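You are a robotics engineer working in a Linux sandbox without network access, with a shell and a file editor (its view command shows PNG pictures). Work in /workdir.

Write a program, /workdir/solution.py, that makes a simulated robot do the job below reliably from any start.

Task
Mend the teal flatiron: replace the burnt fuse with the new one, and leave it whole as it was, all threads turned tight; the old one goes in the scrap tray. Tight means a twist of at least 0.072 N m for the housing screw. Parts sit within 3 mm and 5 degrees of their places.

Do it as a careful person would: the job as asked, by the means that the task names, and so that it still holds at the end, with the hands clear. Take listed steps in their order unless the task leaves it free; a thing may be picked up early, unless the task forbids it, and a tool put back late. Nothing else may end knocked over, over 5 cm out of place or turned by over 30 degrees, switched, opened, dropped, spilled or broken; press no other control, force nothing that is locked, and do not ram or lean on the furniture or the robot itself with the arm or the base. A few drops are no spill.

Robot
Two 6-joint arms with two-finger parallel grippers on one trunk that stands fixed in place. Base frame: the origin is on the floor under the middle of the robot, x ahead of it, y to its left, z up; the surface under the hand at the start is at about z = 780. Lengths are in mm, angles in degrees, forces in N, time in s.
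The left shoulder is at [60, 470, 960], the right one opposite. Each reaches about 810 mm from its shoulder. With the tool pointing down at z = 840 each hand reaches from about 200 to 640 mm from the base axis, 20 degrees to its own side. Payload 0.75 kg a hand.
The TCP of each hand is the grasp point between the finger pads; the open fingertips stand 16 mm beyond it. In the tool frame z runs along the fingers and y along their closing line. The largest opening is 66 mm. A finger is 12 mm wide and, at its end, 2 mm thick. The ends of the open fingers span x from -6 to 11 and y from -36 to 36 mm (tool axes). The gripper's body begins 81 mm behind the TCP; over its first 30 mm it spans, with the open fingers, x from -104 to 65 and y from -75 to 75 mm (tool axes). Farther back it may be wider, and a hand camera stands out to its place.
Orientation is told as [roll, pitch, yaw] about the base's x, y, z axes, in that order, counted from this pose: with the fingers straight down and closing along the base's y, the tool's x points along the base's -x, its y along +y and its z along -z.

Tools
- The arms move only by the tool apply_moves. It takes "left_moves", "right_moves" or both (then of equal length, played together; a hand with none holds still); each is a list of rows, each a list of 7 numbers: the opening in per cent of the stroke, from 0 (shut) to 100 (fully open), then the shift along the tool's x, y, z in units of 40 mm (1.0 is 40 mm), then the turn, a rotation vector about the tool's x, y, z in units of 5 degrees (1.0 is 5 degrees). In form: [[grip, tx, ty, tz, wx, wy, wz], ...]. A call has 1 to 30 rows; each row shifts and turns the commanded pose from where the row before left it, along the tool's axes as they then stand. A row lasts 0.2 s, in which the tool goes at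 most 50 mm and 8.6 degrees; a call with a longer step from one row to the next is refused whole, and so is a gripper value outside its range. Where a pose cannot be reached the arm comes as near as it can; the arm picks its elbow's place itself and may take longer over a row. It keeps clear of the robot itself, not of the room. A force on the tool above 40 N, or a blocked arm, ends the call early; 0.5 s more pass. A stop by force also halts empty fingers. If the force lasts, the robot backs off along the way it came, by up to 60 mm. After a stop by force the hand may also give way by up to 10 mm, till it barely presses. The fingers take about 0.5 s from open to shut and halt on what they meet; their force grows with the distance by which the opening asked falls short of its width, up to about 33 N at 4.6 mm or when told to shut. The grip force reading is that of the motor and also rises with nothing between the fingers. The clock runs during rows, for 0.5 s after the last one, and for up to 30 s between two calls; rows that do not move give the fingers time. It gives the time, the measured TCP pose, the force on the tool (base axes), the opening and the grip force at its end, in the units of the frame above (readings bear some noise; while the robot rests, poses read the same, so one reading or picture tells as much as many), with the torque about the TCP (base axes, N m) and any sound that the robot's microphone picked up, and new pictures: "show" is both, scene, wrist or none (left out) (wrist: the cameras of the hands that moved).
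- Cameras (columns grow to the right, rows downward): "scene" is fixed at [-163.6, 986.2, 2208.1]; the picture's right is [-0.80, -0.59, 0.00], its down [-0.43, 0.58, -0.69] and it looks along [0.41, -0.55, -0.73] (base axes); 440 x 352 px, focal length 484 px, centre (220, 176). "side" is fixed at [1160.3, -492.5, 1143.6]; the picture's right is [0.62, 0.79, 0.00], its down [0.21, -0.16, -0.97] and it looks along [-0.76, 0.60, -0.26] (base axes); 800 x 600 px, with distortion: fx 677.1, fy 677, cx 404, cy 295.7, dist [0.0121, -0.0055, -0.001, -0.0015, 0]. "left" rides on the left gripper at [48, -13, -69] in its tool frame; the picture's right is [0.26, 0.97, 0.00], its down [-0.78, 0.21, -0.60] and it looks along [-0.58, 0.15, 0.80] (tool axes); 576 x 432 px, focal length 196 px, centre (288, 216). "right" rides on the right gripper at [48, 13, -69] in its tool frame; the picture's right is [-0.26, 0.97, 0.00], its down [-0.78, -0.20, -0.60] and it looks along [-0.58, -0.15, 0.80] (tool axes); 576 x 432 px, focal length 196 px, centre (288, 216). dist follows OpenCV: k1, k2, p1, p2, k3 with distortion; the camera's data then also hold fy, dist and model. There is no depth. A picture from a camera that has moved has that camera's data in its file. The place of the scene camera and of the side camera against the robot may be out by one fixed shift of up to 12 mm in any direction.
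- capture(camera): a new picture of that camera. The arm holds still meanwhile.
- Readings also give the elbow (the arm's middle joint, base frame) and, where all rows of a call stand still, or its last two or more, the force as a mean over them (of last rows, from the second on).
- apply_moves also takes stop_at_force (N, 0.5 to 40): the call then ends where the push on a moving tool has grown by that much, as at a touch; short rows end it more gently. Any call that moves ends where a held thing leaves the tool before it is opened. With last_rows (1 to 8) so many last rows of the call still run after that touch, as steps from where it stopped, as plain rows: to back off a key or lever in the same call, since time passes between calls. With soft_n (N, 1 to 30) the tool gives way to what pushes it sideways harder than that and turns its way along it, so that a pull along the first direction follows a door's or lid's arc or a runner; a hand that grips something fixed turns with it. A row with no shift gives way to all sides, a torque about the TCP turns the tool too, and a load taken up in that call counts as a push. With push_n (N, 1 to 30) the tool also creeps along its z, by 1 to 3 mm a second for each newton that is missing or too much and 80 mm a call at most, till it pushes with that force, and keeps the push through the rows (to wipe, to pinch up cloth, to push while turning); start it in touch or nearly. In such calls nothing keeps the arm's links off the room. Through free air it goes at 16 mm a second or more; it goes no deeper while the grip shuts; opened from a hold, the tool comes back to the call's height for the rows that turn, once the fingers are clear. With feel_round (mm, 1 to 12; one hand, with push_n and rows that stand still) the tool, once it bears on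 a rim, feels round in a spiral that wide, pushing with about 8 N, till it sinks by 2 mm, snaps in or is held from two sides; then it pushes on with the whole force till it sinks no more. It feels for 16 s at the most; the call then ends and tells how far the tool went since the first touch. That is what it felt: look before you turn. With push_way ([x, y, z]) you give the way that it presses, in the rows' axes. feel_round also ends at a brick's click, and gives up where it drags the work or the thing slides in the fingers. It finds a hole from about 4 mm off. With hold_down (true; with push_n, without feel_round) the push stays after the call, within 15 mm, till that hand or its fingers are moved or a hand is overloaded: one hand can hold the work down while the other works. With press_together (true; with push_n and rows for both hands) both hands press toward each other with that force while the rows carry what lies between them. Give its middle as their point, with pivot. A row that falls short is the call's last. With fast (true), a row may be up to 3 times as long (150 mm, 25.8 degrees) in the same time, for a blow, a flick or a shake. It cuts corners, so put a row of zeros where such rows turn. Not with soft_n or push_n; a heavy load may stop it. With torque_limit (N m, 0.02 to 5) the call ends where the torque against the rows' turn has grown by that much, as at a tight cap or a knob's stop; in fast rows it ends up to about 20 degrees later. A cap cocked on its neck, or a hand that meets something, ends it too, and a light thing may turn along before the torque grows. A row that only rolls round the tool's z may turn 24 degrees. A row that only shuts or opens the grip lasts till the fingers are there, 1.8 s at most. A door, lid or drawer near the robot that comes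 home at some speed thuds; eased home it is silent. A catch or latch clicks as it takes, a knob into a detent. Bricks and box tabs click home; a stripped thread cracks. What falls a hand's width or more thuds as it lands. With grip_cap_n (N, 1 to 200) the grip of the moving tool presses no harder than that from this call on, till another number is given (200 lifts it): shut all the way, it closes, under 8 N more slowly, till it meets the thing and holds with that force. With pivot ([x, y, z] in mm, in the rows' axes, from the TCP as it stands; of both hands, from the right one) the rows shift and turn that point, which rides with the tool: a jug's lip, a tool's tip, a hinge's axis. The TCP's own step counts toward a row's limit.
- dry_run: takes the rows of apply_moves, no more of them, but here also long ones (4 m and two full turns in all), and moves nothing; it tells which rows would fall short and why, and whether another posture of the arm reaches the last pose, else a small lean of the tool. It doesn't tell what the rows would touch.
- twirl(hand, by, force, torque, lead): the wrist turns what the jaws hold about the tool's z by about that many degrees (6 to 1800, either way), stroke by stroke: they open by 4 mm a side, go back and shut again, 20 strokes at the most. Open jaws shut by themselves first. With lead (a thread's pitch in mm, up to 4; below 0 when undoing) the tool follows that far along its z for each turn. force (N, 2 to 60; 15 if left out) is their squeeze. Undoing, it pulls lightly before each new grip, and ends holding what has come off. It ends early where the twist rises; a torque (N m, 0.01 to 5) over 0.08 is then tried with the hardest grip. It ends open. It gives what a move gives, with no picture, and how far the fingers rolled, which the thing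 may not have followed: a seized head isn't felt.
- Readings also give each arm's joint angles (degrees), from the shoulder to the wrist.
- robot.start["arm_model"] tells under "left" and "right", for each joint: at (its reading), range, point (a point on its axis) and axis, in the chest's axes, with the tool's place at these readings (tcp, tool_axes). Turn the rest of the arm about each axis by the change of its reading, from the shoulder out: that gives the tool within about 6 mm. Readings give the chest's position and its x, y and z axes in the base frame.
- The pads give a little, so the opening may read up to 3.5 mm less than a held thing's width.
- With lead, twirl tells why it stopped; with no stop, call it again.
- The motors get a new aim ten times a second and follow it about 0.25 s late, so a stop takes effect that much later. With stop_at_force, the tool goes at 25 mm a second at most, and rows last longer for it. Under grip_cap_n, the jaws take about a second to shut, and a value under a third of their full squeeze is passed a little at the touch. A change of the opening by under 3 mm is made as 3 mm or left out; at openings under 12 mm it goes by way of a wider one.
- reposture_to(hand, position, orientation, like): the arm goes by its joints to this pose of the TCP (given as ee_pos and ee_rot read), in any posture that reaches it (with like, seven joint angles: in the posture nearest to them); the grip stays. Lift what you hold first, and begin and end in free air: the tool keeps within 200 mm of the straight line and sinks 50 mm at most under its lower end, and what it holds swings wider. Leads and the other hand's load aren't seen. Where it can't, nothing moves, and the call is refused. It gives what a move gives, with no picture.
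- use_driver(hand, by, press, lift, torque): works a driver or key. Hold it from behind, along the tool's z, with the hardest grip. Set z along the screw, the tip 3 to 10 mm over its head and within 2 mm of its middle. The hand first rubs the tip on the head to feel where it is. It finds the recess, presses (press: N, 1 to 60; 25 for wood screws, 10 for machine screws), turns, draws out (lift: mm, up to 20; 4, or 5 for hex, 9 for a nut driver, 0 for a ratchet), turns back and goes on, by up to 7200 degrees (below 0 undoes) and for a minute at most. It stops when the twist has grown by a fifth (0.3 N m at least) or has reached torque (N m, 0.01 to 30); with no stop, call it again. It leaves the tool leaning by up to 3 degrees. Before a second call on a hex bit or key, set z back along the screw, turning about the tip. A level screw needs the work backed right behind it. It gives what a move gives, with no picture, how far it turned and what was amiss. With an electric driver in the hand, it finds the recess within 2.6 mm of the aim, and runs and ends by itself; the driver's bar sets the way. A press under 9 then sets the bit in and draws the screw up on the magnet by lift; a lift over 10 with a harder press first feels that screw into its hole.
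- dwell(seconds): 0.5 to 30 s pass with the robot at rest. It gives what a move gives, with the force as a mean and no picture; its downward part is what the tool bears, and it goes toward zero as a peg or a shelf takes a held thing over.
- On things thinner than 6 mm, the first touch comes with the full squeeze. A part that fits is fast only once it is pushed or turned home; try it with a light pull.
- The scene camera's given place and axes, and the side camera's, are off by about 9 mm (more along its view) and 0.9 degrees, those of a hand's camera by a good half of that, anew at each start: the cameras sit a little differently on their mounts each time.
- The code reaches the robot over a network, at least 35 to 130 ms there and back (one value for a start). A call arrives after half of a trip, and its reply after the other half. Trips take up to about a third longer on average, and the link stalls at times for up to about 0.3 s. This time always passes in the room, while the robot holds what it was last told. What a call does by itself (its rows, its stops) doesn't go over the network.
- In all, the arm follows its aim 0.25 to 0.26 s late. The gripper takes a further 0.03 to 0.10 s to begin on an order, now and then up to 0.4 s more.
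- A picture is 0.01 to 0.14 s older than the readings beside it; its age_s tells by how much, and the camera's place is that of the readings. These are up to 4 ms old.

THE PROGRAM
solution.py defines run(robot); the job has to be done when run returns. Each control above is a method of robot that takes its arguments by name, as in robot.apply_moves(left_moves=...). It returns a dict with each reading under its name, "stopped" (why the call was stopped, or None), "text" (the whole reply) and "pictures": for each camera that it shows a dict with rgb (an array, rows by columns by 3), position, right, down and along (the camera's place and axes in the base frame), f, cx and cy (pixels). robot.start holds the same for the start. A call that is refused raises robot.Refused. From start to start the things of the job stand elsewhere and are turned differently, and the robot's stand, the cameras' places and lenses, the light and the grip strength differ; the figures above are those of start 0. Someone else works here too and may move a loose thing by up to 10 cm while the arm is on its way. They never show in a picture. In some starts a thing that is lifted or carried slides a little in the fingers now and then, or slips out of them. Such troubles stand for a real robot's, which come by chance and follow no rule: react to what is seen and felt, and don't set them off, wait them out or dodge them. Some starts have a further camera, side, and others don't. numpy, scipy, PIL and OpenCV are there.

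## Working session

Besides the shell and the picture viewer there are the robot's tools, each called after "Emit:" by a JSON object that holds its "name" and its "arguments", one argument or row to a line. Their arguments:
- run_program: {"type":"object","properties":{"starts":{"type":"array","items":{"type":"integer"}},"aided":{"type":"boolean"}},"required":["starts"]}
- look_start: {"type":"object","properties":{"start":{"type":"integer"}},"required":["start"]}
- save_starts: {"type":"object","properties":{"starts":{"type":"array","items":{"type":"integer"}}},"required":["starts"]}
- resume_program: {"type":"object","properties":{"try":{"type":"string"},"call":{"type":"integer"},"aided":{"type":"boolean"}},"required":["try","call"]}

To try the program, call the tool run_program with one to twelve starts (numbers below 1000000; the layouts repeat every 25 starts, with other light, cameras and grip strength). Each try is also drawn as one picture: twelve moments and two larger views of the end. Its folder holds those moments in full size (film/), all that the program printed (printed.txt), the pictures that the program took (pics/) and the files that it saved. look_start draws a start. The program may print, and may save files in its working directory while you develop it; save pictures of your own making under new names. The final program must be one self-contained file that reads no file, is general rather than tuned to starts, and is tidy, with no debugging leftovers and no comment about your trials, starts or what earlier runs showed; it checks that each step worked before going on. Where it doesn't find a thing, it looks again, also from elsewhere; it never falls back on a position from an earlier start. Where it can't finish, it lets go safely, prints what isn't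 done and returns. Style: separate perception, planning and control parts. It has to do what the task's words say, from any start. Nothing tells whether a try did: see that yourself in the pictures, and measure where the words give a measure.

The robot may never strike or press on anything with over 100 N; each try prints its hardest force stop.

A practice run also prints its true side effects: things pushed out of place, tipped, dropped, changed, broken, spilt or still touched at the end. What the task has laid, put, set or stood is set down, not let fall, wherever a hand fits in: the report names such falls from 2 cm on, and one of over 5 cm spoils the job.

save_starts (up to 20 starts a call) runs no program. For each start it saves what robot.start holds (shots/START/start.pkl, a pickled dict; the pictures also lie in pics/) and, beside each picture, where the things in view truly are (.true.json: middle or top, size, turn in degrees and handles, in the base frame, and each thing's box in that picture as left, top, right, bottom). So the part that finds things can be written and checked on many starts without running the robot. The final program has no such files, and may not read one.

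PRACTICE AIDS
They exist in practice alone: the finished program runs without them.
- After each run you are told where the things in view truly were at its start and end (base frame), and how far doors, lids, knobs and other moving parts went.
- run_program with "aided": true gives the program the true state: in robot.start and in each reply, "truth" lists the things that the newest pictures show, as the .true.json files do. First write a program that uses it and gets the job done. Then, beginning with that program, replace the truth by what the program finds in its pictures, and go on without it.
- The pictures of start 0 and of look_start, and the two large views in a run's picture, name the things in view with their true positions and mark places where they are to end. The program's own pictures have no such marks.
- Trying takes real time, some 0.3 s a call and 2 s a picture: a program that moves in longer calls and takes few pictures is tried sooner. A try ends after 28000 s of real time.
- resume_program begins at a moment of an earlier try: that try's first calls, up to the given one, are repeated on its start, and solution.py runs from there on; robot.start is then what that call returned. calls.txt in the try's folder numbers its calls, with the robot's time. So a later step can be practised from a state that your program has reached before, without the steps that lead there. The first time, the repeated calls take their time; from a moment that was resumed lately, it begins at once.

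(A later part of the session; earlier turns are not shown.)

```bash
cd /workdir && cat src/c_vision.py
```

```text
EDGE_TRUST = 0.5
UNSEEN = 0.12


def tone(rgb):
    return np.log(np.asarray(rgb, np.float32) + 10)


def likeness(tones, wanted):
    """How well colours agree, from 0 to 1. Light and shade count less than hue."""
    gap = tones - wanted
    level = gap.mean(-1)
    allowed = 0.07 + 0.3 * np.linalg.norm(wanted - wanted.mean(-1, keepdims=True), axis=-1)
    hue = np.sum((gap - level[..., None]) ** 2, axis=-1) / allowed ** 2
    return 1 / (1 + hue + (level / 0.45) ** 2)


class Thing:
    """Shapes that move as one, and where they are."""

    def __init__(self, shapes, pose, name=""):
        self.shapes, self.pose, self.name = list(shapes), pose, name
        self.askew = False

    @property
    def solids(self):
        return [solid for shape in self.shapes for solid in shape.solids]

    @property
    def corners(self):
        return np.vstack([shape.corners for shape in self.shapes])

    @property
    def middle(self):
        corners = self.corners
        return (corners.min(0) + corners.max(0)) / 2

    @property
    def foot(self):
        """The height, in its own frame, of what it stands on."""
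        return self.shapes[0].corners[:, 2].min()

    @property
    def place(self):
        return apply(self.pose, self.middle)

    @property
    def size(self):
        return np.linalg.norm(np.ptp(self.corners, axis=0))

    @property
    def fewest_edges(self):
        """How many edge points have to be in view to tell it from something else."""
        return 0.4 * self.size

    @property
    def headings(self):
        """The turns at which to try it in a search: half a circle if both its ends look alike."""
        return range(0, 180 if self.shapes[0] in (NEW_FUSE, BURNT_FUSE, TRAY) else 360, 12)

    def at(self, pose):
        return Thing(self.shapes, pose)


def fingers_of(tool, gap):
    return [Thing([FINGER], tool @ np.diag([1.0, side, 1.0, 1.0]) @ frame((0, gap / 2, 0))) for side in (1, -1)]


def cast(origin, rays, things):
    """Follows unit rays to what they hit first: its distance, its colour, the light on it, the thing's index."""
    count = len(rays)
    depth, colour, light, owner = np.full(count, np.inf), np.zeros((count, 3)), np.ones(count), np.full(count, -1)
    for index, thing in enumerate(things):
        eye, ways = apply(inverse(thing.pose), origin), rays @ thing.pose[:3, :3]
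        for solid in thing.solids:
            toward = solid.middle - eye
            near = np.flatnonzero(toward @ toward - (ways @ toward) ** 2 < solid.radius ** 2)
            slope = ways[near] @ solid.planes[:, :3].T
            reach = -(solid.planes[:, :3] @ eye + solid.planes[:, 3]) / np.where(slope == 0, 1e-12, slope)
            entries = np.where(slope < 0, reach, -np.inf)
            entry = entries.max(1)
            hit = (entry > 0) & (entry < np.where(slope >= 0, reach, np.inf).min(1)) & (entry < depth[near])
            near = near[hit]
            depth[near], colour[near], owner[near] = entry[hit], solid.colour, index
            light[near] = 0.7 + 0.3 * solid.planes[entries[hit].argmax(1), :3] @ thing.pose[2, :3]
    return depth, colour, light, owner


class View:
    """What a hand's camera sees at given joint readings and opening."""

    def __init__(self, picture, calibration, q, gap):
        self.rgb = picture["rgb"]
        self.f, self.centre = picture["f"], np.array([picture["cx"], picture["cy"]])
        self.size = np.array(self.rgb.shape[1::-1])
        self.calibration, self.q, self.gap = calibration, q, gap
        self.refresh()

    def refresh(self):
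        self.camera, self.tool = self.calibration.camera(self.q), self.calibration.tool(self.q)
        self.eye = self.camera[:3, 3]
        self.fingers = fingers_of(self.tool, self.gap)

    def project(self, points, camera=None):
        camera = self.camera if camera is None else camera
        local = (points - camera[:3, 3]) @ camera[:3, :3]
        return local[..., :2] / np.maximum(local[..., 2:], 1e-3) * self.f + self.centre

    def rays(self, pixels):
        return unit(np.c_[(pixels - self.centre) / self.f, np.ones(len(pixels))]) @ self.camera[:3, :3].T

    def inside(self, pixels, margin=4):
        return ((pixels > margin) & (pixels < self.size - margin)).all(-1)

    def colours(self, pixels):
        grid = (pixels - 0.5).astype(np.float32).reshape(len(pixels), -1, 2)
        found = cv2.remap(self.rgb, grid, None, cv2.INTER_LINEAR, borderMode=cv2.BORDER_REPLICATE)
        return found.reshape(*pixels.shape[:-1], 3)

    def pixel_grid(self, step):
        return np.mgrid[step / 2:self.size[0]:step, step / 2:self.size[1]:step].reshape(2, -1).T

    def develop(self, gains):
        """Smooths the grain and applies colour gains."""
        self.rgb = cv2.GaussianBlur(self.rgb.astype(np.float32), (0, 0), 0.6) * np.float32(gains)

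    def balance(self, board, others):
        """Takes the camera's colour cast and exposure out, going by the bare board. Returns the gains."""
        pixels = self.pixel_grid(10)
        bare = cast(self.eye, self.rays(pixels), [board] + others + self.fingers)[3] == 0
        if bare.sum() >= 25:
            gains = np.array(WOOD) / np.maximum(np.median(self.colours(pixels[bare]), axis=0), 1)
            if np.ptp(np.log(gains)) < 0.45 and abs(np.log(gains.mean())) < 0.8:
                self.rgb = self.rgb * np.float32(gains)
                return gains
        return np.ones(3)


class Outline:
    """The edge points of a thing that a view should show, and where it does show them."""

    def __init__(self, view, thing, others):
        self.view = view
        eye = np.r_[apply(inverse(thing.pose), view.eye), 1]
        facing = np.vstack([shape.sides @ eye for shape in thing.shapes]) > 0
        sharp = np.concatenate([shape.sharp for shape in thing.shapes])
        crisp = np.concatenate([shape.crisp for shape in thing.shapes])
        index = np.flatnonzero(crisp & ((facing[:, 0] != facing[:, 1]) | (facing.all(1) & sharp)))
        points = np.vstack([shape.points for shape in thing.shapes])[index]
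        tangents = np.vstack([shape.tangents for shape in thing.shapes])[index]
        places = apply(thing.pose, points)
        pixels = view.project(places)
        along = view.project(apply(thing.pose, points + 0.1 * tangents)) - pixels
        normals = unit(along)[:, ::-1] * (1, -1)
        distance = np.linalg.norm(places - view.eye, axis=1)
        keep = np.flatnonzero(view.inside(pixels) & (np.linalg.norm(along, axis=1) * distance > 0.03 * view.f))
        scene = [thing] + others
        keep = keep[cast(view.eye, view.rays(pixels[keep]), scene)[0] > distance[keep] - 0.8]
        keep = keep[np.unique(np.c_[pixels[keep] // 3, np.abs(normals[keep, 0]) > 0.7], axis=0, return_index=True)[1]]
        probes = (pixels[keep, None] + normals[keep, None] * np.array([[-1.5], [1.5], [-4], [4]])).reshape(-1, 2)
        depth, colour, light, owner = cast(view.eye, view.rays(probes), scene)
        hidden = ((owner > 0) & (depth < np.repeat(distance[keep], 4) - 3)).reshape(-1, 4).any(1)
        known, wanted = (owner >= 0).reshape(-1, 4), tone(colour * light[:, None]).reshape(-1, 4, 3)
        clear = ~hidden & (np.linalg.norm(wanted[:, 0] - wanted[:, 1], axis=1) > 0.15)
        keep, known, wanted = keep[clear], known[clear], wanted[clear]
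        self.points, self.normals, self.pixels = points[keep], normals[keep], pixels[keep]
        self.known, self.wanted = known[:, :2], wanted[:, :2]
        crowded = (np.linalg.norm(wanted[:, :2] - wanted[:, 2:], axis=2) > 0.5).any(1)
        self.worth = np.where(crowded, 0.35, 1.0)
        self.weights = np.zeros(len(keep))

    def search(self, reach):
        """Looks across each edge, so many pixels either way, for a step between the colours that belong there."""
        if not len(self.points):
            return self
        steps = np.arange(-reach - 3, reach + 4)
        line = self.pixels[:, None] + self.normals[:, None] * steps[:, None]
        along = self.normals[:, None, ::-1] * (1, -1)
        profile = sum(self.view.colours(line + along * k) for k in (-1, 0, 1)) / 3
        slope = np.linalg.norm(profile[:, 2:] - profile[:, :-2], axis=2)[:, 1:-1]
        before, at, after = slope[:, :-2], slope[:, 1:-1], slope[:, 2:]
        tones = tone(profile)
        sides = tones[:, 1:-5], tones[:, 5:-1]
        change = sides[1] - sides[0]
        strength = np.linalg.norm(change, axis=2)
        score = np.minimum(strength / 0.25, 1) * (strength > 0.06) * (at >= before) * (at > after)
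        for k in (0, 1):
            fits = likeness(sides[k], self.wanted[:, None, k])
            score *= np.where(self.known[:, k, None], 0.2 + 0.8 * fits, 0.7) ** 0.7
        agreement = np.sum(unit(change) * unit(self.wanted[:, 1] - self.wanted[:, 0])[:, None], axis=2)
        score *= np.where(self.known.all(1)[:, None], np.clip(0.55 + 0.6 * agreement, 0.15, 1), 1)
        best = np.arange(len(score)), (score * np.sqrt(at) * np.exp(-(steps[3:-3] / (reach + 1)) ** 2)).argmax(1)
        fine = 0.5 * (after[best] - before[best]) / np.maximum(2 * at[best] - before[best] - after[best], 1e-3)
        self.pixels = self.pixels + self.normals * (steps[3:-3][best[1]] + np.clip(fine, -0.5, 0.5))[:, None]
        self.weights = np.minimum(score[best] / 0.35, 1) * self.worth
        return self

    def misses(self, pose, camera=None):
        """Pixels by which the edges found lie off those of the thing at a pose."""
        return np.sum((self.view.project(apply(pose, self.points), camera) - self.pixels) * self.normals, axis=1)

    def doubt(self, thing, spread):
        """How unsure the thing's pose would remain if all these edges were found."""
        covariance = robust_fit(lambda change: self.misses(moved(thing.pose, thing.middle, change)),
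                                self.worth, np.zeros(6), np.array(spread, float), 1, rounds=1)[1]
        return np.sqrt(np.diag(covariance))


def robust_fit(misses, weights, values, spread, scale, rounds=3):
    """Values, expected within their spread of zero, that make most of the misses small; and their covariance."""
    now = misses(values)
    jacobian = np.column_stack([(misses(values + step) - now) / 0.01 for step in np.diag(spread) * 0.01])
    for _ in range(rounds):
        trust = weights / (1 + (now / scale) ** 2) ** 2 * EDGE_TRUST
        system = jacobian.T @ (jacobian * trust[:, None]) + np.eye(len(values))
        values = values - spread * np.linalg.solve(system, jacobian.T @ (now * trust) + values / spread)
        now = misses(values)
    return values, np.linalg.inv(system) * np.outer(spread, spread)


def moved(pose, pivot, change):
    """A pose after a shift and a turn about a pivot, all in its own axes."""
    return pose @ frame(pivot + change[:3], turn(change[3:])) @ frame(-pivot)


class Sighting:
    """A thing's pose as fitted to its edges in some views, and how well they bear it out."""

    def __init__(self, views, thing, others, spread, reaches=(8, 5, 3, 2), pivot=None):
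        pivot = thing.middle if pivot is None else pivot
        change, self.pose = np.zeros(6), thing.pose
        for reach in reaches:
            self.outlines = [Outline(view, thing.at(self.pose), others + view.fingers).search(reach) for view in views]
            weights = np.concatenate([outline.weights for outline in self.outlines])
            change, covariance = robust_fit(lambda c: self.misses(moved(thing.pose, pivot, c)), weights, change,
                                            np.array(spread, float), 0.6 * reach)
            self.pose = moved(thing.pose, pivot, change)
        self.count = len(weights)
        worth = sum(outline.worth.sum() for outline in self.outlines)
        self.quality = float(np.sum(weights * (np.abs(self.misses(self.pose)) < 1.2)) / (worth + 4))
        self.doubt = np.sqrt(np.diag(covariance))

    @property
    def borne_out(self):
        return self.quality > 0.5 or self.quality > 0.38 and self.count > 200

    def misses(self, pose):
        return np.concatenate([outline.misses(pose) for outline in self.outlines])


def patches(eye, thing, board):
    """Spots on a thing and on the board round it, as seen from a point, and their colours."""
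    middle, radius = thing.place, thing.size * 0.6
    across = np.linalg.svd((middle - eye)[None])[2][1:]
    rays = unit(middle - eye + np.mgrid[-1:1:26j, -1:1:26j].reshape(2, -1).T @ across * radius)
    depth, colour, _, owner = cast(eye, rays, [thing])
    own = owner == 0
    round_it = ndimage.binary_dilation(own.reshape(26, 26), iterations=2).ravel() & ~own & (rays[:, 2] < -0.1)
    depth[round_it], colour[round_it] = (board.pose[2, 3] - eye[2]) / rays[round_it, 2], WOOD
    used = own | round_it
    return eye + rays[used] * depth[used, None], colour[used]


def candidates(views, thing, board, screens, radius, turns, count=4):
    """The poses within a radius and a set of turns at which a thing's colours fit the views best."""
    size, middle = thing.size, thing.place
    step = np.clip(size / 20, 3, 10)
    axis = np.arange(-(radius // step), radius // step + 1) * step
    shifts = np.stack(np.meshgrid(axis, axis, [0], indexing="ij"), -1).reshape(-1, 3)
    poses = [frame(middle, turn([0, 0, angle])) @ frame(-middle) @ thing.pose for angle in turns]
    scores = np.zeros((len(poses), len(shifts)))
    for view in views:
        covered = cast(view.eye, view.rays(view.pixel_grid(4)), screens + view.fingers)[3] >= 0
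        shown = np.kron(~covered.reshape(view.size // 4).T, np.ones((4, 4), bool))
        tones = tone(view.rgb)
        fits = {colour: likeness(tones, tone(np.array(colour) * 0.9)) ** 2
                for colour in {solid.colour for solid in thing.solids} | {WOOD}}
        maps = {colour: np.float32(np.where(shown, fit / (sum(fits.values()) + 0.06), UNSEEN))
                for colour, fit in fits.items()}
        moves = np.float32(shifts @ view.camera[:3, :3])[:, None]
        for score, pose in zip(scores, poses):
            places, colours = patches(view.eye, thing.at(pose), board)
            kinds, kind, counts = np.unique(colours, axis=0, return_inverse=True, return_counts=True)
            for index, colour in enumerate(map(tuple, kinds)):
                local = np.float32(apply(inverse(view.camera), places[kind.ravel() == index])) + moves
                pixels = local[..., :2] / np.maximum(local[..., 2:], 1) * np.float32(view.f) + np.float32(view.centre)
                found = np.concatenate([cv2.remap(maps[colour], part, None, cv2.INTER_NEAREST, borderValue=UNSEEN)
                                        for part in np.array_split(pixels, len(pixels) // 30000 + 1)])
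                score += np.log(found.mean(1) + 0.02) * np.sqrt(counts[index]) / np.sqrt(counts).sum()
    scores = np.exp(scores / len(views))
    found = []
    for _ in range(count):
        k, i = np.unravel_index(scores.argmax(), scores.shape)
        if scores[k, i] > 1.5 * UNSEEN:
            found.append((scores[k, i], shifted(poses[k], shifts[i])))
        scores[np.ix_(np.abs(wrap(np.array(turns) - turns[k])) < 35,
                      np.linalg.norm(shifts - shifts[i], axis=1) < size / 4)] = -1
    return found


def find_head(view, place, reach=10.0):
    """Where, level with a place and near it, a screw's head shows as a disc on the teal deck; or None."""
    step = 0.3
    axis = np.arange(-reach - 6, reach + 6, step)
    places = place + np.stack(np.meshgrid(axis, axis, [0], indexing="ij"), -1)[:, :, 0]
    tones = tone(view.colours(view.project(places)))
    teal = np.clip((tones[..., 1:].mean(-1) - tones[..., 0]) / 0.4, 0, 1)
    shown = cast(view.eye, unit(places.reshape(-1, 3) - view.eye), view.fingers)[3].reshape(teal.shape) < 0
    shown = np.float32(ndimage.binary_erosion(shown, iterations=2))
    radius = np.hypot(*np.mgrid[-20:21, -20:21]) * step

    def mean(zone, if_hidden):
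        kernel = np.float32(zone / zone.sum())
        return (cv2.filter2D(teal * shown, -1, kernel) + 0.03 * if_hidden) / (cv2.filter2D(shown, -1, kernel) + 0.03)

    contrast = (mean((radius > 4.1) & (radius < 5.9), 0) - mean(radius < 3.9, 1))[20:-20, 20:-20]
    best = np.unravel_index(contrast.argmax(), contrast.shape)
    return places[20:-20, 20:-20][best] if contrast[best] > 0.4 else None


def find_knob(view, place):
    """How far over a place the needle's wide red knob begins, as seen from the side; or None."""
    step = 0.5
    axis = np.arange(-20, 24, step)
    aside = unit(np.cross(UP, place - view.eye))
    tones = tone(view.colours(view.project(place + axis[:, None, None] * UP + axis[:, None] * aside)))
    red = tones[..., 0] - tones[..., 1:].mean(-1) > 0.45
    wide = np.flatnonzero(red.sum(1) * step > 15)
    return axis[wide[0]] if len(wide) else None


def calibrate(calibration, outlines, finger_outlines, things, spreads, scale):
    """Fits an arm's calibration, and the poses of some things, to edges found in its views.

    outlines holds one list of Outlines for each thing; finger_outlines holds (Outline, which finger).
    """
    count = len(calibration.SPREAD)
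    views = {id(outline.view): outline.view for group in outlines for outline in group}

    def poses(values):
        return [moved(thing.pose, thing.middle, change) for thing, change in zip(things, values[count:].reshape(-1, 6))]

    def misses(values):
        cameras = {key: calibration.camera(view.q, values[:count]) for key, view in views.items()}
        mount = calibration.camera_in_tool(values[:count])
        return np.concatenate(
            [outline.misses(pose, cameras[id(outline.view)])
             for group, pose in zip(outlines, poses(values)) for outline in group]
            + [outline.misses(fingers_of(np.eye(4), outline.view.gap)[k].pose, mount) for outline, k in finger_outlines])

    weights = np.concatenate([outline.weights * 0.3 for group in outlines for outline in group]
                             + [outline.weights * 0.3 for outline, _ in finger_outlines])
    values = robust_fit(misses, weights, np.r_[calibration.values, np.zeros(6 * len(things))],
                        np.r_[calibration.SPREAD, np.ravel(spreads)], scale)[0]
    calibration.values = values[:count]
    for thing, pose in zip(things, poses(values)):
        thing.pose = pose
    for view in views.values():
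        view.refresh()


class BoardMap:
    """Which cells of the job board were last seen bare."""

    CELL = 5.0

    def __init__(self, board):
        self.board = board
        low, high = board.corners.min(0), board.corners.max(0)
        grid = np.mgrid[low[0] + 2:high[0]:self.CELL, low[1] + 2:high[1]:self.CELL, 0:1]
        self.cells = np.moveaxis(grid, 0, -1)[:, :, 0]
        self.bare = np.zeros(self.cells.shape[:2], bool)
        self.steepness = np.zeros(self.bare.shape)

    def update(self, view, things):
        """Takes in a view, except where one from more straight above has told already, or a thing's shade lies."""
        places = apply(self.board.pose, self.cells)
        rays = unit(places - view.eye)
        seen = view.inside(view.project(places)) & (np.linalg.norm(places - view.eye, axis=2) < 620)
        seen[seen] = cast(view.eye, rays[seen], things + view.fingers)[3] < 0
        steepness = -rays[..., 2]
        seen = ndimage.binary_erosion(seen, iterations=2, border_value=1)
        seen &= steepness > np.clip(self.steepness, 0.4, 0.8)
        for thing in things:
            seen &= ~(self.bare & self.covered(thing, 0.12 * thing.size + 5))
        spots = places[:, :, None] + box((-2, 0, 2), (-2, 0, 2), (0,))
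        gap = tone(view.colours(view.project(spots))) - tone(WOOD)
        levels = gap.mean(-1)
        level, hue = levels.mean(-1), np.linalg.norm((gap - levels[..., None]).mean(-2), axis=-1)
        bare = (hue < 0.085) & (level > -0.8) & (level < 0.2) & ((hue < 0.05) | (np.ptp(levels, axis=-1) < 0.2))
        self.bare[seen], self.steepness[seen] = bare[seen], steepness[seen]
        blots = ndimage.label(~self.bare, np.ones((3, 3)))[0]
        self.bare |= np.bincount(blots.ravel())[blots] < 6
        self.bare = np.pad(self.bare[2:-2, 2:-2], 2, mode="edge")

    def covered(self, thing, margin):
        """The cells under a thing, and those within a margin of it."""
        corners = apply(inverse(self.board.pose) @ thing.pose, thing.corners)[:, :2]
        sides = ConvexHull(corners).equations
        return (self.cells[..., :2] @ sides[:, :2].T + sides[:, 2]).max(-1) < margin


class Bench:
    """What is known of the things at the bench, kept up to date from views."""

    LYING = (4, 4, 1.0, 0.4, 0.4, 3)
    CLOSE = (2, 2, 1.0, 0.4, 0.4, 1.5)
    UNSURE = (8, 8, 10, 4, 4, 6)
    FALLEN = (10, 10, 12, 12, 9, 10)
    FAR = (22, 16, 12, 10, 8, 6, 5, 4, 3, 2)

    def __init__(self, iron):
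        self.iron = iron
        self.board = Thing([BOARD], iron.pose)
        self.map = BoardMap(self.board)
        self.loose, self.hands = [], []

    def others(self, *left_out):
        return [thing for thing in [self.iron] + self.loose + self.hands if thing not in left_out]

    def laid(self, thing, place, yaw, on=None):
        """The pose of a thing that stands on the board, or at a height, with its middle over a place."""
        height = self.board.pose[2, 3] if on is None else on
        return frame((place[0], place[1], height), turn([0, 0, yaw])) @ frame(-np.r_[thing.middle[:2], thing.foot])

    def ground(self, thing):
        """The height of what a thing stands on: the board, or the floor of the tray."""
        in_tray = any(TRAY in other.shapes and np.linalg.norm(other.place - thing.place) < 40
                      for other in self.others(thing))
        return self.board.pose[2, 3] + TRAY_FLOOR * in_tray

    def sighting(self, thing, views, spread, pose=None, **options):
        return Sighting(views, thing if pose is None else thing.at(pose), self.others(thing) + [self.board],
                        spread, **options)

    def confirm(self, thing, views, spread=LYING):
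        """Corrects a thing's pose if the views show it about where it was."""
        level = self.laid(thing, thing.place, heading(thing.pose), self.ground(thing))
        seen = self.sighting(thing, views, spread, thing.pose if thing.askew else level)
        if not seen.borne_out:
            return False
        thing.pose = seen.pose
        return True

    def seek(self, thing, views, radius, turns=range(0, 360, 12), spread=LYING, reaches=(8, 5, 3, 2)):
        """Searches the views for a thing that may have been shifted and turned."""
        best, best_pose = 0, None
        for score, pose in candidates(views, thing, self.board, [], radius, turns):
            pose = self.sighting(thing, views, np.multiply(spread, (2, 2, 1.5, 1.2, 1.2, 2.5)), pose,
                                 reaches=reaches).pose
            seen = self.sighting(thing, views, spread, pose, reaches=(4, 2, 2))
            if seen.quality > 0.55 and seen.count >= thing.fewest_edges and seen.quality + score > best:
                best, best_pose = seen.quality + score, seen.pose
        if best_pose is not None:
            thing.pose = best_pose
        return best_pose is not None

    def seek_fallen(self, thing, views, seats):
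        """Searches the views for a thing that has dropped: into a seat, on the board, or askew on something."""
        def fitted(pose, views, reaches):
            pose = self.sighting(thing, views, self.FALLEN, pose, reaches=reaches).pose
            return self.sighting(thing, views, self.FALLEN, pose, reaches=(3, 2))

        def merit(seen):
            return seen.quality * seen.count / (seen.count + thing.fewest_edges)

        if not views:
            return False
        turns = range(-60, 61, 12) if thing.size > 100 else thing.headings
        guesses = list(seats)
        for height in (0, 18, 36, POST_TOP):
            level = self.laid(thing, thing.place, heading(thing.pose), self.board.pose[2, 3] + height)
            guesses += [pose for _, pose in candidates(views, thing.at(level), self.board, [], 110, turns, 2)]
        best = max((fitted(pose, views, (12, 9, 6, 4)) for pose in guesses), key=merit)
        for angle in (12, 25, 25):
            if best.quality < 0.65:
                tilts = [(0, 0, 0, side * angle * x, side * angle * y, 0) for side in (1, -1) for x, y in ((1, 0), (0, 0.6))]
                best = max([best] + [fitted(moved(best.pose, thing.middle, np.array(tilt)), views, (12, 9, 6, 4))
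                                     for tilt in tilts], key=merit)
        if not best.borne_out or best.count < thing.fewest_edges:
            return False
        thing.pose = best.pose
        for height in (self.ground(thing), self.board.pose[2, 3] + thing.foot):
            level = self.sighting(thing, views, self.LYING, self.laid(thing, thing.place, heading(best.pose), height))
            if level.quality > 0.85 * best.quality:
                best = level
                break
        thing.pose = best.pose
        gap = offset(best.pose, self.laid(thing, thing.place, heading(best.pose), self.ground(thing)))
        thing.askew = bool(abs(gap[2]) > 3 or np.linalg.norm(gap[3:5]) > 2.5 + 100 / thing.size)
        return True
```

```bash
cd /workdir && cat src/d_plan.py
```

```text
PAD_X, TIP_Z = 3.4, 16.7
TIP_CORNERS = box((-1.5, 8.4), (0,), (TIP_Z,))
FARTHEST = 596.0

# Where the pads go on a part: the point between them, how far past the TCP that lies, the headings that the
# tool's x may take, the width read when it is held, the opening to come with, how low the fingertips may go
# and whether it serves to push the part home.
Hold = namedtuple("Hold", "touch depth headings width opening floor firm", defaults=[0.0, True])
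# A narrow on a part's way in: how high over its seat the part meets it, and with which point.
Gate = namedtuple("Gate", "height point")
Grip = namedtuple("Grip", "arm pose hold lean rotation helper", defaults=[None])
Move = namedtuple("Move", "grip pose")
Stance = namedtuple("Stance", "arm end lean toward swing")


class Part(Thing):
    """A part of the iron, and how it is handled.

    way_out: the shifts by which it leaves its seat. snap: the push that takes it home. turns: the turns at
    which it fits. anchors: spots at which the other hand may hold the iron down while the part is pulled out.
    latched: it counts as free only once its catch was heard to let go.
    """

    def __init__(self, name, shapes, holds, way_out, gates, snap=0, turns=(0,), anchors=(), latched=False):
        super().__init__(shapes, np.eye(4), name)
        self.holds, self.way_out = holds, np.array(way_out, float)
        self.gates, self.snap, self.turns, self.anchors, self.latched = gates, snap, turns, anchors, latched

    def seats(self, iron_pose):
        return [moved(iron_pose, self.middle, np.array([0, 0, 0, 0, 0, angle])) for angle in self.turns]


def iron_parts():
    fuse_holds = [Hold((FUSE_X, 0, 20.5), 13, (0, 180), 35.0, 48, 18.0),
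                  Hold((FUSE_X, 0, 20.5), 13, (90, -90), 11.5, 27, 18.0, firm=False)]
    fuse_gates = [Gate(3, (FUSE_X, 0, FLOOR))]
    handle = [(x, 0, HANDLE_TOP) for x in (-65, -45, -25, -5)]
    heel_x, between_screws = np.mean(HEEL_FACES), np.mean(list(SCREWS.values()))
    parts = [
        Part("heel rest", [HEEL], [Hold((heel_x, 0, 96), 2, (90, -90), 13.5, 27)],
             [(0, 0, 25), (-12, 0, 40), (-20, 0, 66)], [Gate(20, (heel_x, 0, 19))], snap=21, anchors=handle),
        Part("housing", [HOUSING], [Hold((-17, 0, 123), 0, (0, 180), 29.5, 46)], [(0, 0, 54)],
             [Gate(41, (NEEDLE_X, 0, 16)), Gate(7.7, (between_screws, 0, 50))]),
        Part("tank", [TANK], [Hold((-18, side * 32, 51.5), 10.5, (0, 180), 32.5, 45) for side in (1, -1)],
             [(0, 0, 40)], [Gate(15, (-18, 0, SKIRT_TOP))]),
        Part("skirt", [SKIRT], [Hold((-18, 0, 38.5), 10.5, (0, 180), 27.3, 42)], [(0, 0, 62)],
             [Gate(32, (between_screws, 0, 26))]),
        Part("burnt fuse", [BURNT_FUSE], fuse_holds, [(0, 0, 30)], fuse_gates, turns=(0, 180), latched=True),
        Part("new fuse", [NEW_FUSE], fuse_holds, [(0, 0, 30)], fuse_gates, snap=17, turns=(0, 180)),
        Part("needle", [NEEDLE], [Hold((NEEDLE_X, 0, 74), 10, (0, 30, -30), 21.5, 36)], [(0, 0, 25)], [], snap=16,
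             anchors=handle)]
    return {part.name: part for part in parts}


def aimed(point, distance, lean, toward, roll=0.0):
    """The tool pointing at a point from a distance; it leans toward a heading, which its x takes too."""
    rotation = turn([0, 0, toward + 180]) @ TOOL_DOWN @ turn([0, -lean, 0]) @ turn([0, 0, roll])
    return frame(point, rotation) @ frame((0, 0, -distance))


def touching(tool, point):
    """The tool, turned as it is, with the lowest corner of its shut fingertips on a point."""
    tips = apply(tool, TIP_CORNERS)
    return shifted(tool, point - tips[tips[:, 2].argmin()])


def hand_of(tool, gap):
    return fingers_of(tool, gap) + [Thing([PALM], tool)]


def clearance(movers, obstacles, enough=40.0):
    """The least distance between two sets of things, below zero where they overlap."""
    least = enough
    for mover, obstacle in itertools.product(movers, obstacles):
        for one, other in ((mover, obstacle), (obstacle, mover)):
            points = apply(inverse(other.pose) @ one.pose, np.vstack([shape.skin for shape in one.shapes]))
            for shape in other.shapes:
                close = points[((points > shape.low - enough) & (points < shape.high + enough)).all(1)]
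                for solid in shape.solids if len(close) else ():
                    least = min(least, (close @ solid.planes[:, :3].T + solid.planes[:, 3]).max(1).min())
    return least


def reachable(arm, pose, farthest=FARTHEST):
    if not 230 < arm.calibration.stretch(pose) <= farthest:
        return False
    q = arm.calibration.joints(pose)
    return bool((q > arm.chain.low + 7).all() and (q < arm.chain.high - 7).all() and q[4] > 12)


def within_reach(arm, pose):
    """A pose drawn toward the shoulder as far as the arm needs."""
    inward = unit((arm.chain.shoulder - pose[:3, 3]) * (1, 1, 0))
    for _ in range(100):
        if arm.calibration.stretch(pose) <= FARTHEST:
            break
        pose = shifted(pose, 4 * inward)
    return pose


def bearing(arm, point):
    """The heading from a point to the arm's shoulder."""
    way = arm.chain.shoulder - point
    return np.degrees(np.arctan2(way[1], way[0]))


def rest_pose(arm):
    return aimed(arm.chain.shoulder * (1, 1.05, 1) + (250, 0, 120), 0, 0, 180)


def stance_pose(stance, iron_pose, roll=0.0, rise=0.0, ahead=0.7):
    """The tool with its fingertips on the deck, round a screw's head that stands out by some rise.

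    The head lies only a little ahead of the axis of the roll, or the strokes would drag the iron. The tool
    leans so that the corner of the fingertips at that axis is the low one.
    """
    tool = aimed((0, 0, 0), 0, stance.lean, stance.toward, 180)
    lowest = apply(tool, TIP_CORNERS)[:, 2].min()
    head = apply(tool, (ahead, 0, (lowest + 1.9 + rise - ahead * tool[2, 0]) / tool[2, 2]))
    shift = SCREWS[stance.end] - head[0], -head[1], DECK - lowest
    return iron_pose @ shifted(tool, shift) @ frame(rotation=turn([0, 0, roll]))


class Planner:
    """Chooses arms, grips, places and ways from what is known of the bench."""

    LEANS = (0, 8, 14, 20, 26, 32, -10, -20, 38, 45)
    LIFT = np.array([[0.0, 0.0, 50.0]])

    def __init__(self, bench, arms):
        self.bench, self.arms = bench, arms

    def obstacles(self, *left_out):
        return self.bench.others(*left_out) + [Thing([BACKDROP], self.bench.board.pose)]

    def overhead(self, *left_out):
        """What a travelling hand keeps clear of."""
        return self.obstacles(*left_out) + [Thing([ODDS_AND_ENDS], self.bench.board.pose), Thing([TRUNK], np.eye(4))]

    def nearest_first(self, point):
        return sorted(self.arms, key=lambda arm: np.linalg.norm(point - arm.chain.shoulder))

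    # Ways and viewpoints

    def route(self, arm, goal, held=None, grip_pose=None):
        """Joint angles along a clear way to a pose, or None."""
        obstacles, start = self.overhead(held), arm.pose
        obstacles += [Thing([OTHER_HAND], other.pose) for other in self.arms if other is not arm]

        def room(q):
            tool = arm.calibration.tool(q)
            load = [held.at(tool @ inverse(grip_pose))] if held else []
            free = clearance(hand_of(tool, max(arm.gap, arm.opening)) + load, obstacles, 22 + arm.doubt)
            return free - arm.doubt, tool[:3, 3]

        def straight(a, b):
            count = int(np.linalg.norm(offset(a, b)) / 22) + 1
            return [arm.calibration.joints(blend(a, b, (k + 1) / count)) for k in range(count)]

        def swung(a, b):
            first, last = arm.calibration.joints(a), arm.calibration.joints(b)
            count = int(max(np.abs(last - first).max() / 7, np.abs(last - first)[:3].max() / 3)) + 1
            return list(np.linspace(first, last, count + 1)[1:])

        ends = [room(arm.q), room(arm.calibration.joints(goal))]
        levels = [0, *(max(start[2, 3], goal[2, 3]) + np.array([0, 25, 50, 80, 120, 170]))]
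        demands = (0.15, 20, 1.5), (0, 20, 1.5), (0, 5, 1.5), (0, 3, 4)
        for (widening, most, slack), back, inward, level in itertools.product(demands, (0, 40), (0, 60, 130), levels):
            clear = start @ frame((0, 0, -back))
            over = [within_reach(arm, raised(pose, max(level - pose[2, 3], 0))) for pose in (clear, goal)]
            middle = arm.calibration.tool(np.mean([arm.calibration.joints(pose) for pose in over], axis=0))
            middle = shifted(middle, inward * unit((arm.chain.shoulder - middle[:3, 3]) * (1, 1, 0)))
            path = straight(start, clear) if back else []
            path += straight(clear, over[0]) + swung(over[0], middle) + swung(middle, over[1]) + straight(over[1], goal)
            if all(free >= min([most] + [end - slack + widening * np.linalg.norm(place - at) for end, at in ends])
                   for free, place in map(room, path)):
                return path
        return None

    def overview(self, arm, point, distances=(240, 180, 300), turned=0):
        """A pose from which the arm's camera sees the surroundings of a point, or None."""
        for lean, distance in itertools.product((0, 15, 30, 45), distances):
            pose = aimed(point, distance, lean, bearing(arm, point) + turned)
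            if reachable(arm, pose, 585) and clearance(hand_of(pose, 66), self.overhead()) > 30:
                return pose
        return None

    def shown(self, arm, thing, pose, opening):
        """The outline of a thing as the arm's camera would see it from a pose."""
        view = View(arm.picture, arm.calibration, arm.calibration.joints(pose), opening)
        return Outline(view, thing, self.bench.others(thing) + [self.bench.board] + view.fingers)

    def close_ups(self, thing, at_work, nearest=0):
        """Arms and poses for a close look at a thing, those that show most of it first."""
        options = []
        for arm, turned in itertools.product(self.arms, (0, 70, -70)):
            pose = self.overview(arm, thing.place, (max(70 + thing.size / 2, nearest), 170, 240), turned)
            if pose is not None:
                worth = self.shown(arm, thing, pose, arm.STROKE).worth.sum()
                options.append((worth * (1.5 if arm in at_work else 1), arm, pose))
        return [option[1:] for option in sorted(options, key=lambda option: -option[0])]

    def lookouts(self, wanted, radius, at_work):
        """Overviews, each the one that shows most of the board's cells that are still wanted, with its aim."""
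        board, options = self.bench.board, []
        places = apply(board.pose, self.bench.map.cells[::4, ::4].reshape(-1, 3))
        for x, y, turned, arm in itertools.product(range(-330, 331, 110), (-150, -50, 50), (0, 70, -70), self.arms):
            point = apply(board.pose, (x, y, 0))
            pose = self.overview(arm, point, turned=turned)
            if pose is not None:
                view = View(arm.picture, arm.calibration, arm.calibration.joints(pose), arm.STROKE)
                rays = unit(places - view.eye)
                shown = view.inside(view.project(places), 25) & (np.abs(places - point) < radius - 15).all(1)
                shown &= cast(view.eye, rays, self.bench.others() + view.fingers)[3] < 0
                options.append((arm, pose, point, shown * rays[:, 2] ** 2))
        weights = wanted(places)
        while options:
            gains = [shown @ weights * (1.5 if arm in at_work else 1) for arm, _, _, shown in options]
            arm, pose, point, shown = options.pop(int(np.argmax(gains)))
            weights = weights * (1 - 0.95 * np.sqrt(shown))
            yield arm, pose, point

    def vantage(self, arm, thing, tool, opening):
        """Of some poses over a working pose, the one whose picture will tell a thing's place best."""
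        best = None
        for rise in (45, 80, 120, 170):
            pose = within_reach(arm, raised(tool, rise))
            if reachable(arm, pose) and clearance(hand_of(pose, opening), self.obstacles()) > 4:
                outline = self.shown(arm, thing, pose, opening)
                doubt = outline.doubt(thing, Bench.LYING)
                cost = doubt[0] + doubt[1] + np.radians(doubt[5]) * thing.size / 3 + 0.002 * rise
                cost += len(outline.points) < thing.fewest_edges
                if best is None or cost < best[0]:
                    best = cost, pose

    def side_view(self, arm, housing, grip):
        """A pose from which an arm sees the needle's knob in the housing that the other one holds, or None."""
        point, mount = apply(housing.pose, (NEEDLE_X, 0, DECK + 3)), arm.calibration.camera_in_tool()[:3, 3]
        busy = self.overhead() + [Thing([OTHER_HAND], raised(grip.arm.pose, rise)) for rise in (-40, 0, 40)]
        screens = [Thing([HANDLE], housing.pose)] + hand_of(grip.arm.pose, grip.hold.width)
        for distance, aside in itertools.product((200, 250, 300, 350), sorted(range(-60, 61, 8), key=abs)):
            toward = bearing(arm, point) + aside
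            eye = aimed(point, distance, 66, toward)[:3, 3]
            spots = point + np.outer((-10, 10), unit(np.cross(UP, eye - point)))
            if (cast(eye, unit(spots - eye), screens)[0] < distance).any():
                continue
            for lean, turned in itertools.product((45, 60, 30), (0, 20, 38)):
                pose = aimed(eye, 0, lean, toward - np.sign(aside) * turned) @ frame(-mount)
                if reachable(arm, pose, 585) and clearance([Thing([OTHER_HAND], pose)], busy) > 15:
                    return pose
        return None

    def calibration_poses(self, arm, count):
        """Views of the iron that between them tell the most of the arm's errors, in a short round."""
        calibration, options = arm.calibration, []
        steps = np.diag(calibration.SPREAD) * 0.01
        for x, distance, lean, aside, roll in itertools.product((-70, 50), (150, 240), (0, 20, 38), (-50, 0, 50),
                                                                (-85, 0, 85)):
            point = apply(self.bench.iron.pose, (x, 0, 55))
            pose = aimed(point, distance, lean, bearing(arm, point) + aside, roll)
            if reachable(arm, pose, 585) and clearance(hand_of(pose, 66), self.overhead(), 45) >= 45:
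                q = calibration.joints(pose)
                change = [offset(calibration.camera(q), calibration.camera(q, calibration.values + s)) for s in steps]
                options.append((pose, q, np.transpose(change) / 0.01 / np.array([[1.0]] * 3 + [[0.3]] * 3)))
        covariance, chosen = np.eye(len(steps)), []
        while options and len(chosen) < count:
            gains = [np.linalg.slogdet(np.eye(6) + change @ covariance @ change.T)[1] for _, _, change in options]
            chosen.append(options.pop(int(np.argmax(gains))))
            covariance = np.linalg.inv(np.linalg.inv(covariance) + chosen[-1][2].T @ chosen[-1][2])
        poses, q = [], arm.q
        while chosen:
            pose, q, _ = chosen.pop(int(np.argmin([np.abs(option[1] - q).max() for option in chosen])))
            poses.append(pose)
        return poses

    # Grips

    def can_hold(self, grip, part, pose, way, obstacles):
        """Whether the arm can hold a part by a grip where it lies, and along the shifts of a way."""
        tool = pose @ grip.pose
        if not all(reachable(grip.arm, shifted(tool, shift)) for shift in list(way[::-1]) + [np.zeros(3)]):
            return False
        *fingers, palm = hand_of(tool, grip.hold.opening)
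        return (clearance(fingers, obstacles, 5) > -1 and clearance([palm], obstacles + [part.at(pose)], 10) > 5
                and self.over_board(tool))

    def over_board(self, tool):
        """Whether the hand's body stays above whatever may lie on the board."""
        return apply(tool, PALM.corners)[:, 2].min() > self.bench.board.pose[2, 3] + 30

    def way_out(self, part):
        return part.way_out @ self.bench.iron.pose[:3, :3].T

    def way_up(self, part):
        """The shifts by which a part is lifted from where it is now."""
        if part not in self.bench.loose:
            return self.way_out(part)
        lowest = apply(part.pose, part.corners)[:, 2].min() - self.bench.board.pose[2, 3]
        return np.array([UP * max(POST_TOP + 10 - lowest, 30)]) if part.askew else self.LIFT

    def grips(self, part, pose, way, obstacles):
        """The grips that serve for a part at a pose, the most upright first."""
        arms = self.nearest_first(apply(pose, part.middle))
        for hold, lean, arm in itertools.product(part.holds, self.LEANS, arms):
            for toward in hold.headings:
                tool = aimed(hold.touch, hold.depth, lean, toward) @ frame((-PAD_X, 0, 0))
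                tool = raised(tool, max(hold.floor - apply(tool, TIP_CORNERS)[:, 2].min(), 0))
                grip = Grip(arm, tool, hold, lean, tool[:3, :3])
                if self.can_hold(grip, part, pose, way, obstacles):
                    yield grip

    def without(self, part):
        """The obstacles to handling a part: all but itself and what sits on it in the iron."""
        iron, shapes = self.bench.iron, self.bench.iron.shapes
        below = shapes[:shapes.index(part.shapes[0])] if part.shapes[0] in shapes else shapes
        return [Thing(below, iron.pose)] + self.obstacles(iron, part)

    def first_grips(self, part):
        """The grips by which a part can be taken from where it is now."""
        pose = (part if part in self.bench.loose else self.bench.iron).pose
        return sorted(self.grips(part, pose, self.way_up(part), self.without(part)), key=self.awkwardness)

    def awkwardness(self, grip):
        return self.LEANS.index(grip.lean) + 2.5 * (not grip.hold.firm)

    def steadying_poses(self, part, arm):
        """Poses in which an arm can hold the iron down next to a part, the best first."""
        options, obstacles = [], self.without(part)
        for spot, lean, aside, roll in itertools.product(part.anchors, (25, 38, 50, 62), (0, 35, -35), (0, 90, -90, 180)):
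            point = apply(self.bench.iron.pose, spot)
            tool = touching(aimed(point, 0, lean, bearing(arm, point) + aside, roll), point)
            if (reachable(arm, tool, 588) and reachable(arm, raised(tool, 45)) and self.over_board(tool)
                    and clearance(hand_of(raised(tool, 8), 0), obstacles, 10) > 7
                    and clearance([Thing([PALM], tool)], obstacles, 20) > 15):
                options.append((lean + 0.2 * abs(aside) + 0.05 * abs(roll) + 0.5 * abs(spot[0] - part.middle[0]), tool))
        return [tool for _, tool in sorted(options, key=lambda option: option[0])]

    def steadied_first(self, part, grips):
        """Those grips first that leave room for the other hand to hold the iron down, each with its pose for that."""
        poses, rest = {}, []
        for grip in grips:
            helper = next(arm for arm in self.arms if arm is not grip.arm)
            if helper not in poses:
                poses[helper] = [] if part in self.bench.loose else self.steadying_poses(part, helper)
            busy = [Thing([PALM], shifted(self.bench.iron.pose @ grip.pose, shift))
                    for shift in [(0, 0, 0), (0, 0, 80), self.way_out(part)[-1]]]
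            busy += fingers_of(self.bench.iron.pose @ grip.pose, grip.hold.opening)
            tool = next((tool for tool in poses[helper]
                         if all(clearance([Thing([OTHER_HAND], tool)], [thing], 12) > 10 for thing in busy)), None)
            if tool is None:
                rest.append(grip)
            else:
                yield grip._replace(helper=(helper, inverse(self.bench.iron.pose) @ tool))
        yield from rest

    def can_stand(self, stance, opening):
        iron = self.bench.iron
        obstacles = self.obstacles(iron) + [Thing([HANDLE, NEEDLE], iron.pose)]
        return all(reachable(stance.arm, raised(pose, 15)) and clearance(hand_of(pose, opening), obstacles, 10) > 4.3
                   for pose in (stance_pose(stance, iron.pose, side * stance.swing) for side in (1, -1, 0)))

    def stances(self, end, arms, swings):
        for arm, lean, swing, aside in itertools.product(arms, range(16, 45, 2), swings, range(-50, 51, 10)):
            yield Stance(arm, end, lean, aside + 180 * (end == "rear"), min(swing, 30 - 0.4 * lean))

    def strain(self, stance):
        """A cost for stretching the arm, which then shakes."""
        return 0.02 * max(stance.arm.calibration.stretch(stance_pose(stance, self.bench.iron.pose)) - 540, 0) ** 2

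    def turning_stance(self, end):
        """How to stand over a screw to turn it: upright, in line with the iron and with a wide swing; or None."""
        def cost(stance):
            return stance.lean - 0.9 * stance.swing + 0.05 * abs(wrap(2 * stance.toward)) + self.strain(stance)

        options = sorted(self.stances(end, self.arms, (22.5, 18, 14)), key=cost)
        return next((stance for stance in options if self.can_stand(stance, 14)), None)

    def pinching_stance(self, start, leaning, opening):
        """A stance near another one, in which the fingers close as nearly as they can the way a screw leans."""
        def cost(stance):
            closing = stance_pose(stance, self.bench.iron.pose)[:3, 1]
            return stance.lean + self.strain(stance) - 100 * abs(closing @ unit(leaning))

        options = sorted(self.stances(start.end, [start.arm], (0,)), key=cost)
        return next((stance for stance in options if self.can_stand(stance, opening)), start)

    # Places

    def spots(self, part, taken, margin=11):
        """Poses at which a part can stand on the bare board, the snuggest first."""
        chart = self.bench.map
        free = chart.bare.copy()
        for thing in taken:
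            free &= ~chart.covered(thing, 3)
        centre = np.array(free.shape) // 2
        origin = apply(self.bench.board.pose, chart.cells[tuple(centre)])
        found, overhang = [], max(0.2 * (part.size - 225), -15)
        for yaw in heading(self.bench.board.pose) + np.arange(0, 360, 30):
            thing = part.at(self.bench.laid(part, origin, yaw))

            def count(cells, width, beyond):
                stamp = chart.covered(thing, width).astype(np.float32)
                padded = np.pad(cells.astype(np.float32), np.c_[centre, free.shape - centre - 1], constant_values=beyond)
                return cv2.matchTemplate(padded, stamp, cv2.TM_CCORR)

            fits = (count(~free, margin, 0) < 0.5) & (count(free & False, -overhang, 1) < 0.5)
            room = count(free, 50, 0)
            found += [(room[i, j], yaw, apply(self.bench.board.pose, chart.cells[i, j]))
                      for i, j in 2 * np.argwhere(fits[::2, ::2])]
        return [self.bench.laid(part, place, yaw) for _, yaw, place in sorted(found, key=lambda spot: spot[0])]

    def parking(self, parts, later=()):
        """A grip and a spot for the first of some parts, such that the others find room too; or None."""
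        jobs = [(part, list(itertools.islice(self.steadied_first(part, self.first_grips(part)), 8))) for part in parts]
        hands = [thing for part in list(parts) + list(later) for grip in self.first_grips(part)[:1]
                 for thing in hand_of((part if part in self.bench.loose else self.bench.iron).pose @ grip.pose, 50)]
        order = sorted(range(len(jobs)), key=lambda k: -jobs[k][0].size)

        def arrange(moves, parked, used, margin, budget):
            if len(moves) == len(jobs):
                return moves
            part, grips = jobs[order[len(moves)]]
            spots = self.spots(part, self.bench.others(part) + parked, margin)
            obstacles = self.obstacles(part) + parked
            for grip in grips:
                tried = []
                for pose in spots:
                    if (len(tried) < 4 and all(np.linalg.norm(offset(pose, other)) > 45 for other in tried)
                            and self.can_hold(grip, part, pose, self.LIFT, obstacles)
                            and clearance(used, [part.at(pose)], 20) > 12):
                        if next(budget, None) is None:
                            return None
                        tried.append(pose)
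                        plan = arrange(moves + [Move(grip, pose)], parked + [part.at(pose)],
                                       used + hand_of(pose @ grip.pose, 50), margin, budget)
                        if plan:
                            return plan
            return None

        for margin, tries in ((16, 40), (11, 80), (7, 120)):
            plan = arrange([], [], hands, margin, iter(range(tries)))
            if plan:
                return plan[order.index(0)]
        return self.parking(parts[:-1], later) if len(parts) > 1 else None

    def carry(self, part, goals, way):
        """The move that takes a part to one of some goals, or else to where another grip can take it on."""
        def serves(grip):
            return grip.hold.firm or not part.snap

        obstacles, grips = self.without(part), self.first_grips(part)
        for grip, goal in itertools.product(filter(serves, grips), goals):
            if self.can_hold(grip, part, goal, way, obstacles):
                return Move(grip, goal), True
        onward = sorted((grip for goal in goals[::max(len(goals) // 4, 1)]
                         for grip in self.grips(part, goal, way, obstacles) if serves(grip)), key=self.awkwardness)
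        obstacles = self.obstacles(part)
        for margin, most in ((22, 2), (22, 6), (12, 6), (10, 40)):
            for pose in self.spots(part, self.bench.others(part), margin)[::-1]:
                if any(self.can_hold(grip, part, pose, self.LIFT, obstacles) for grip in onward[:most]):
                    for grip in grips[:most]:
                        if self.can_hold(grip, part, pose, self.LIFT, obstacles):
                            return Move(grip, pose), False
        return None, False
```

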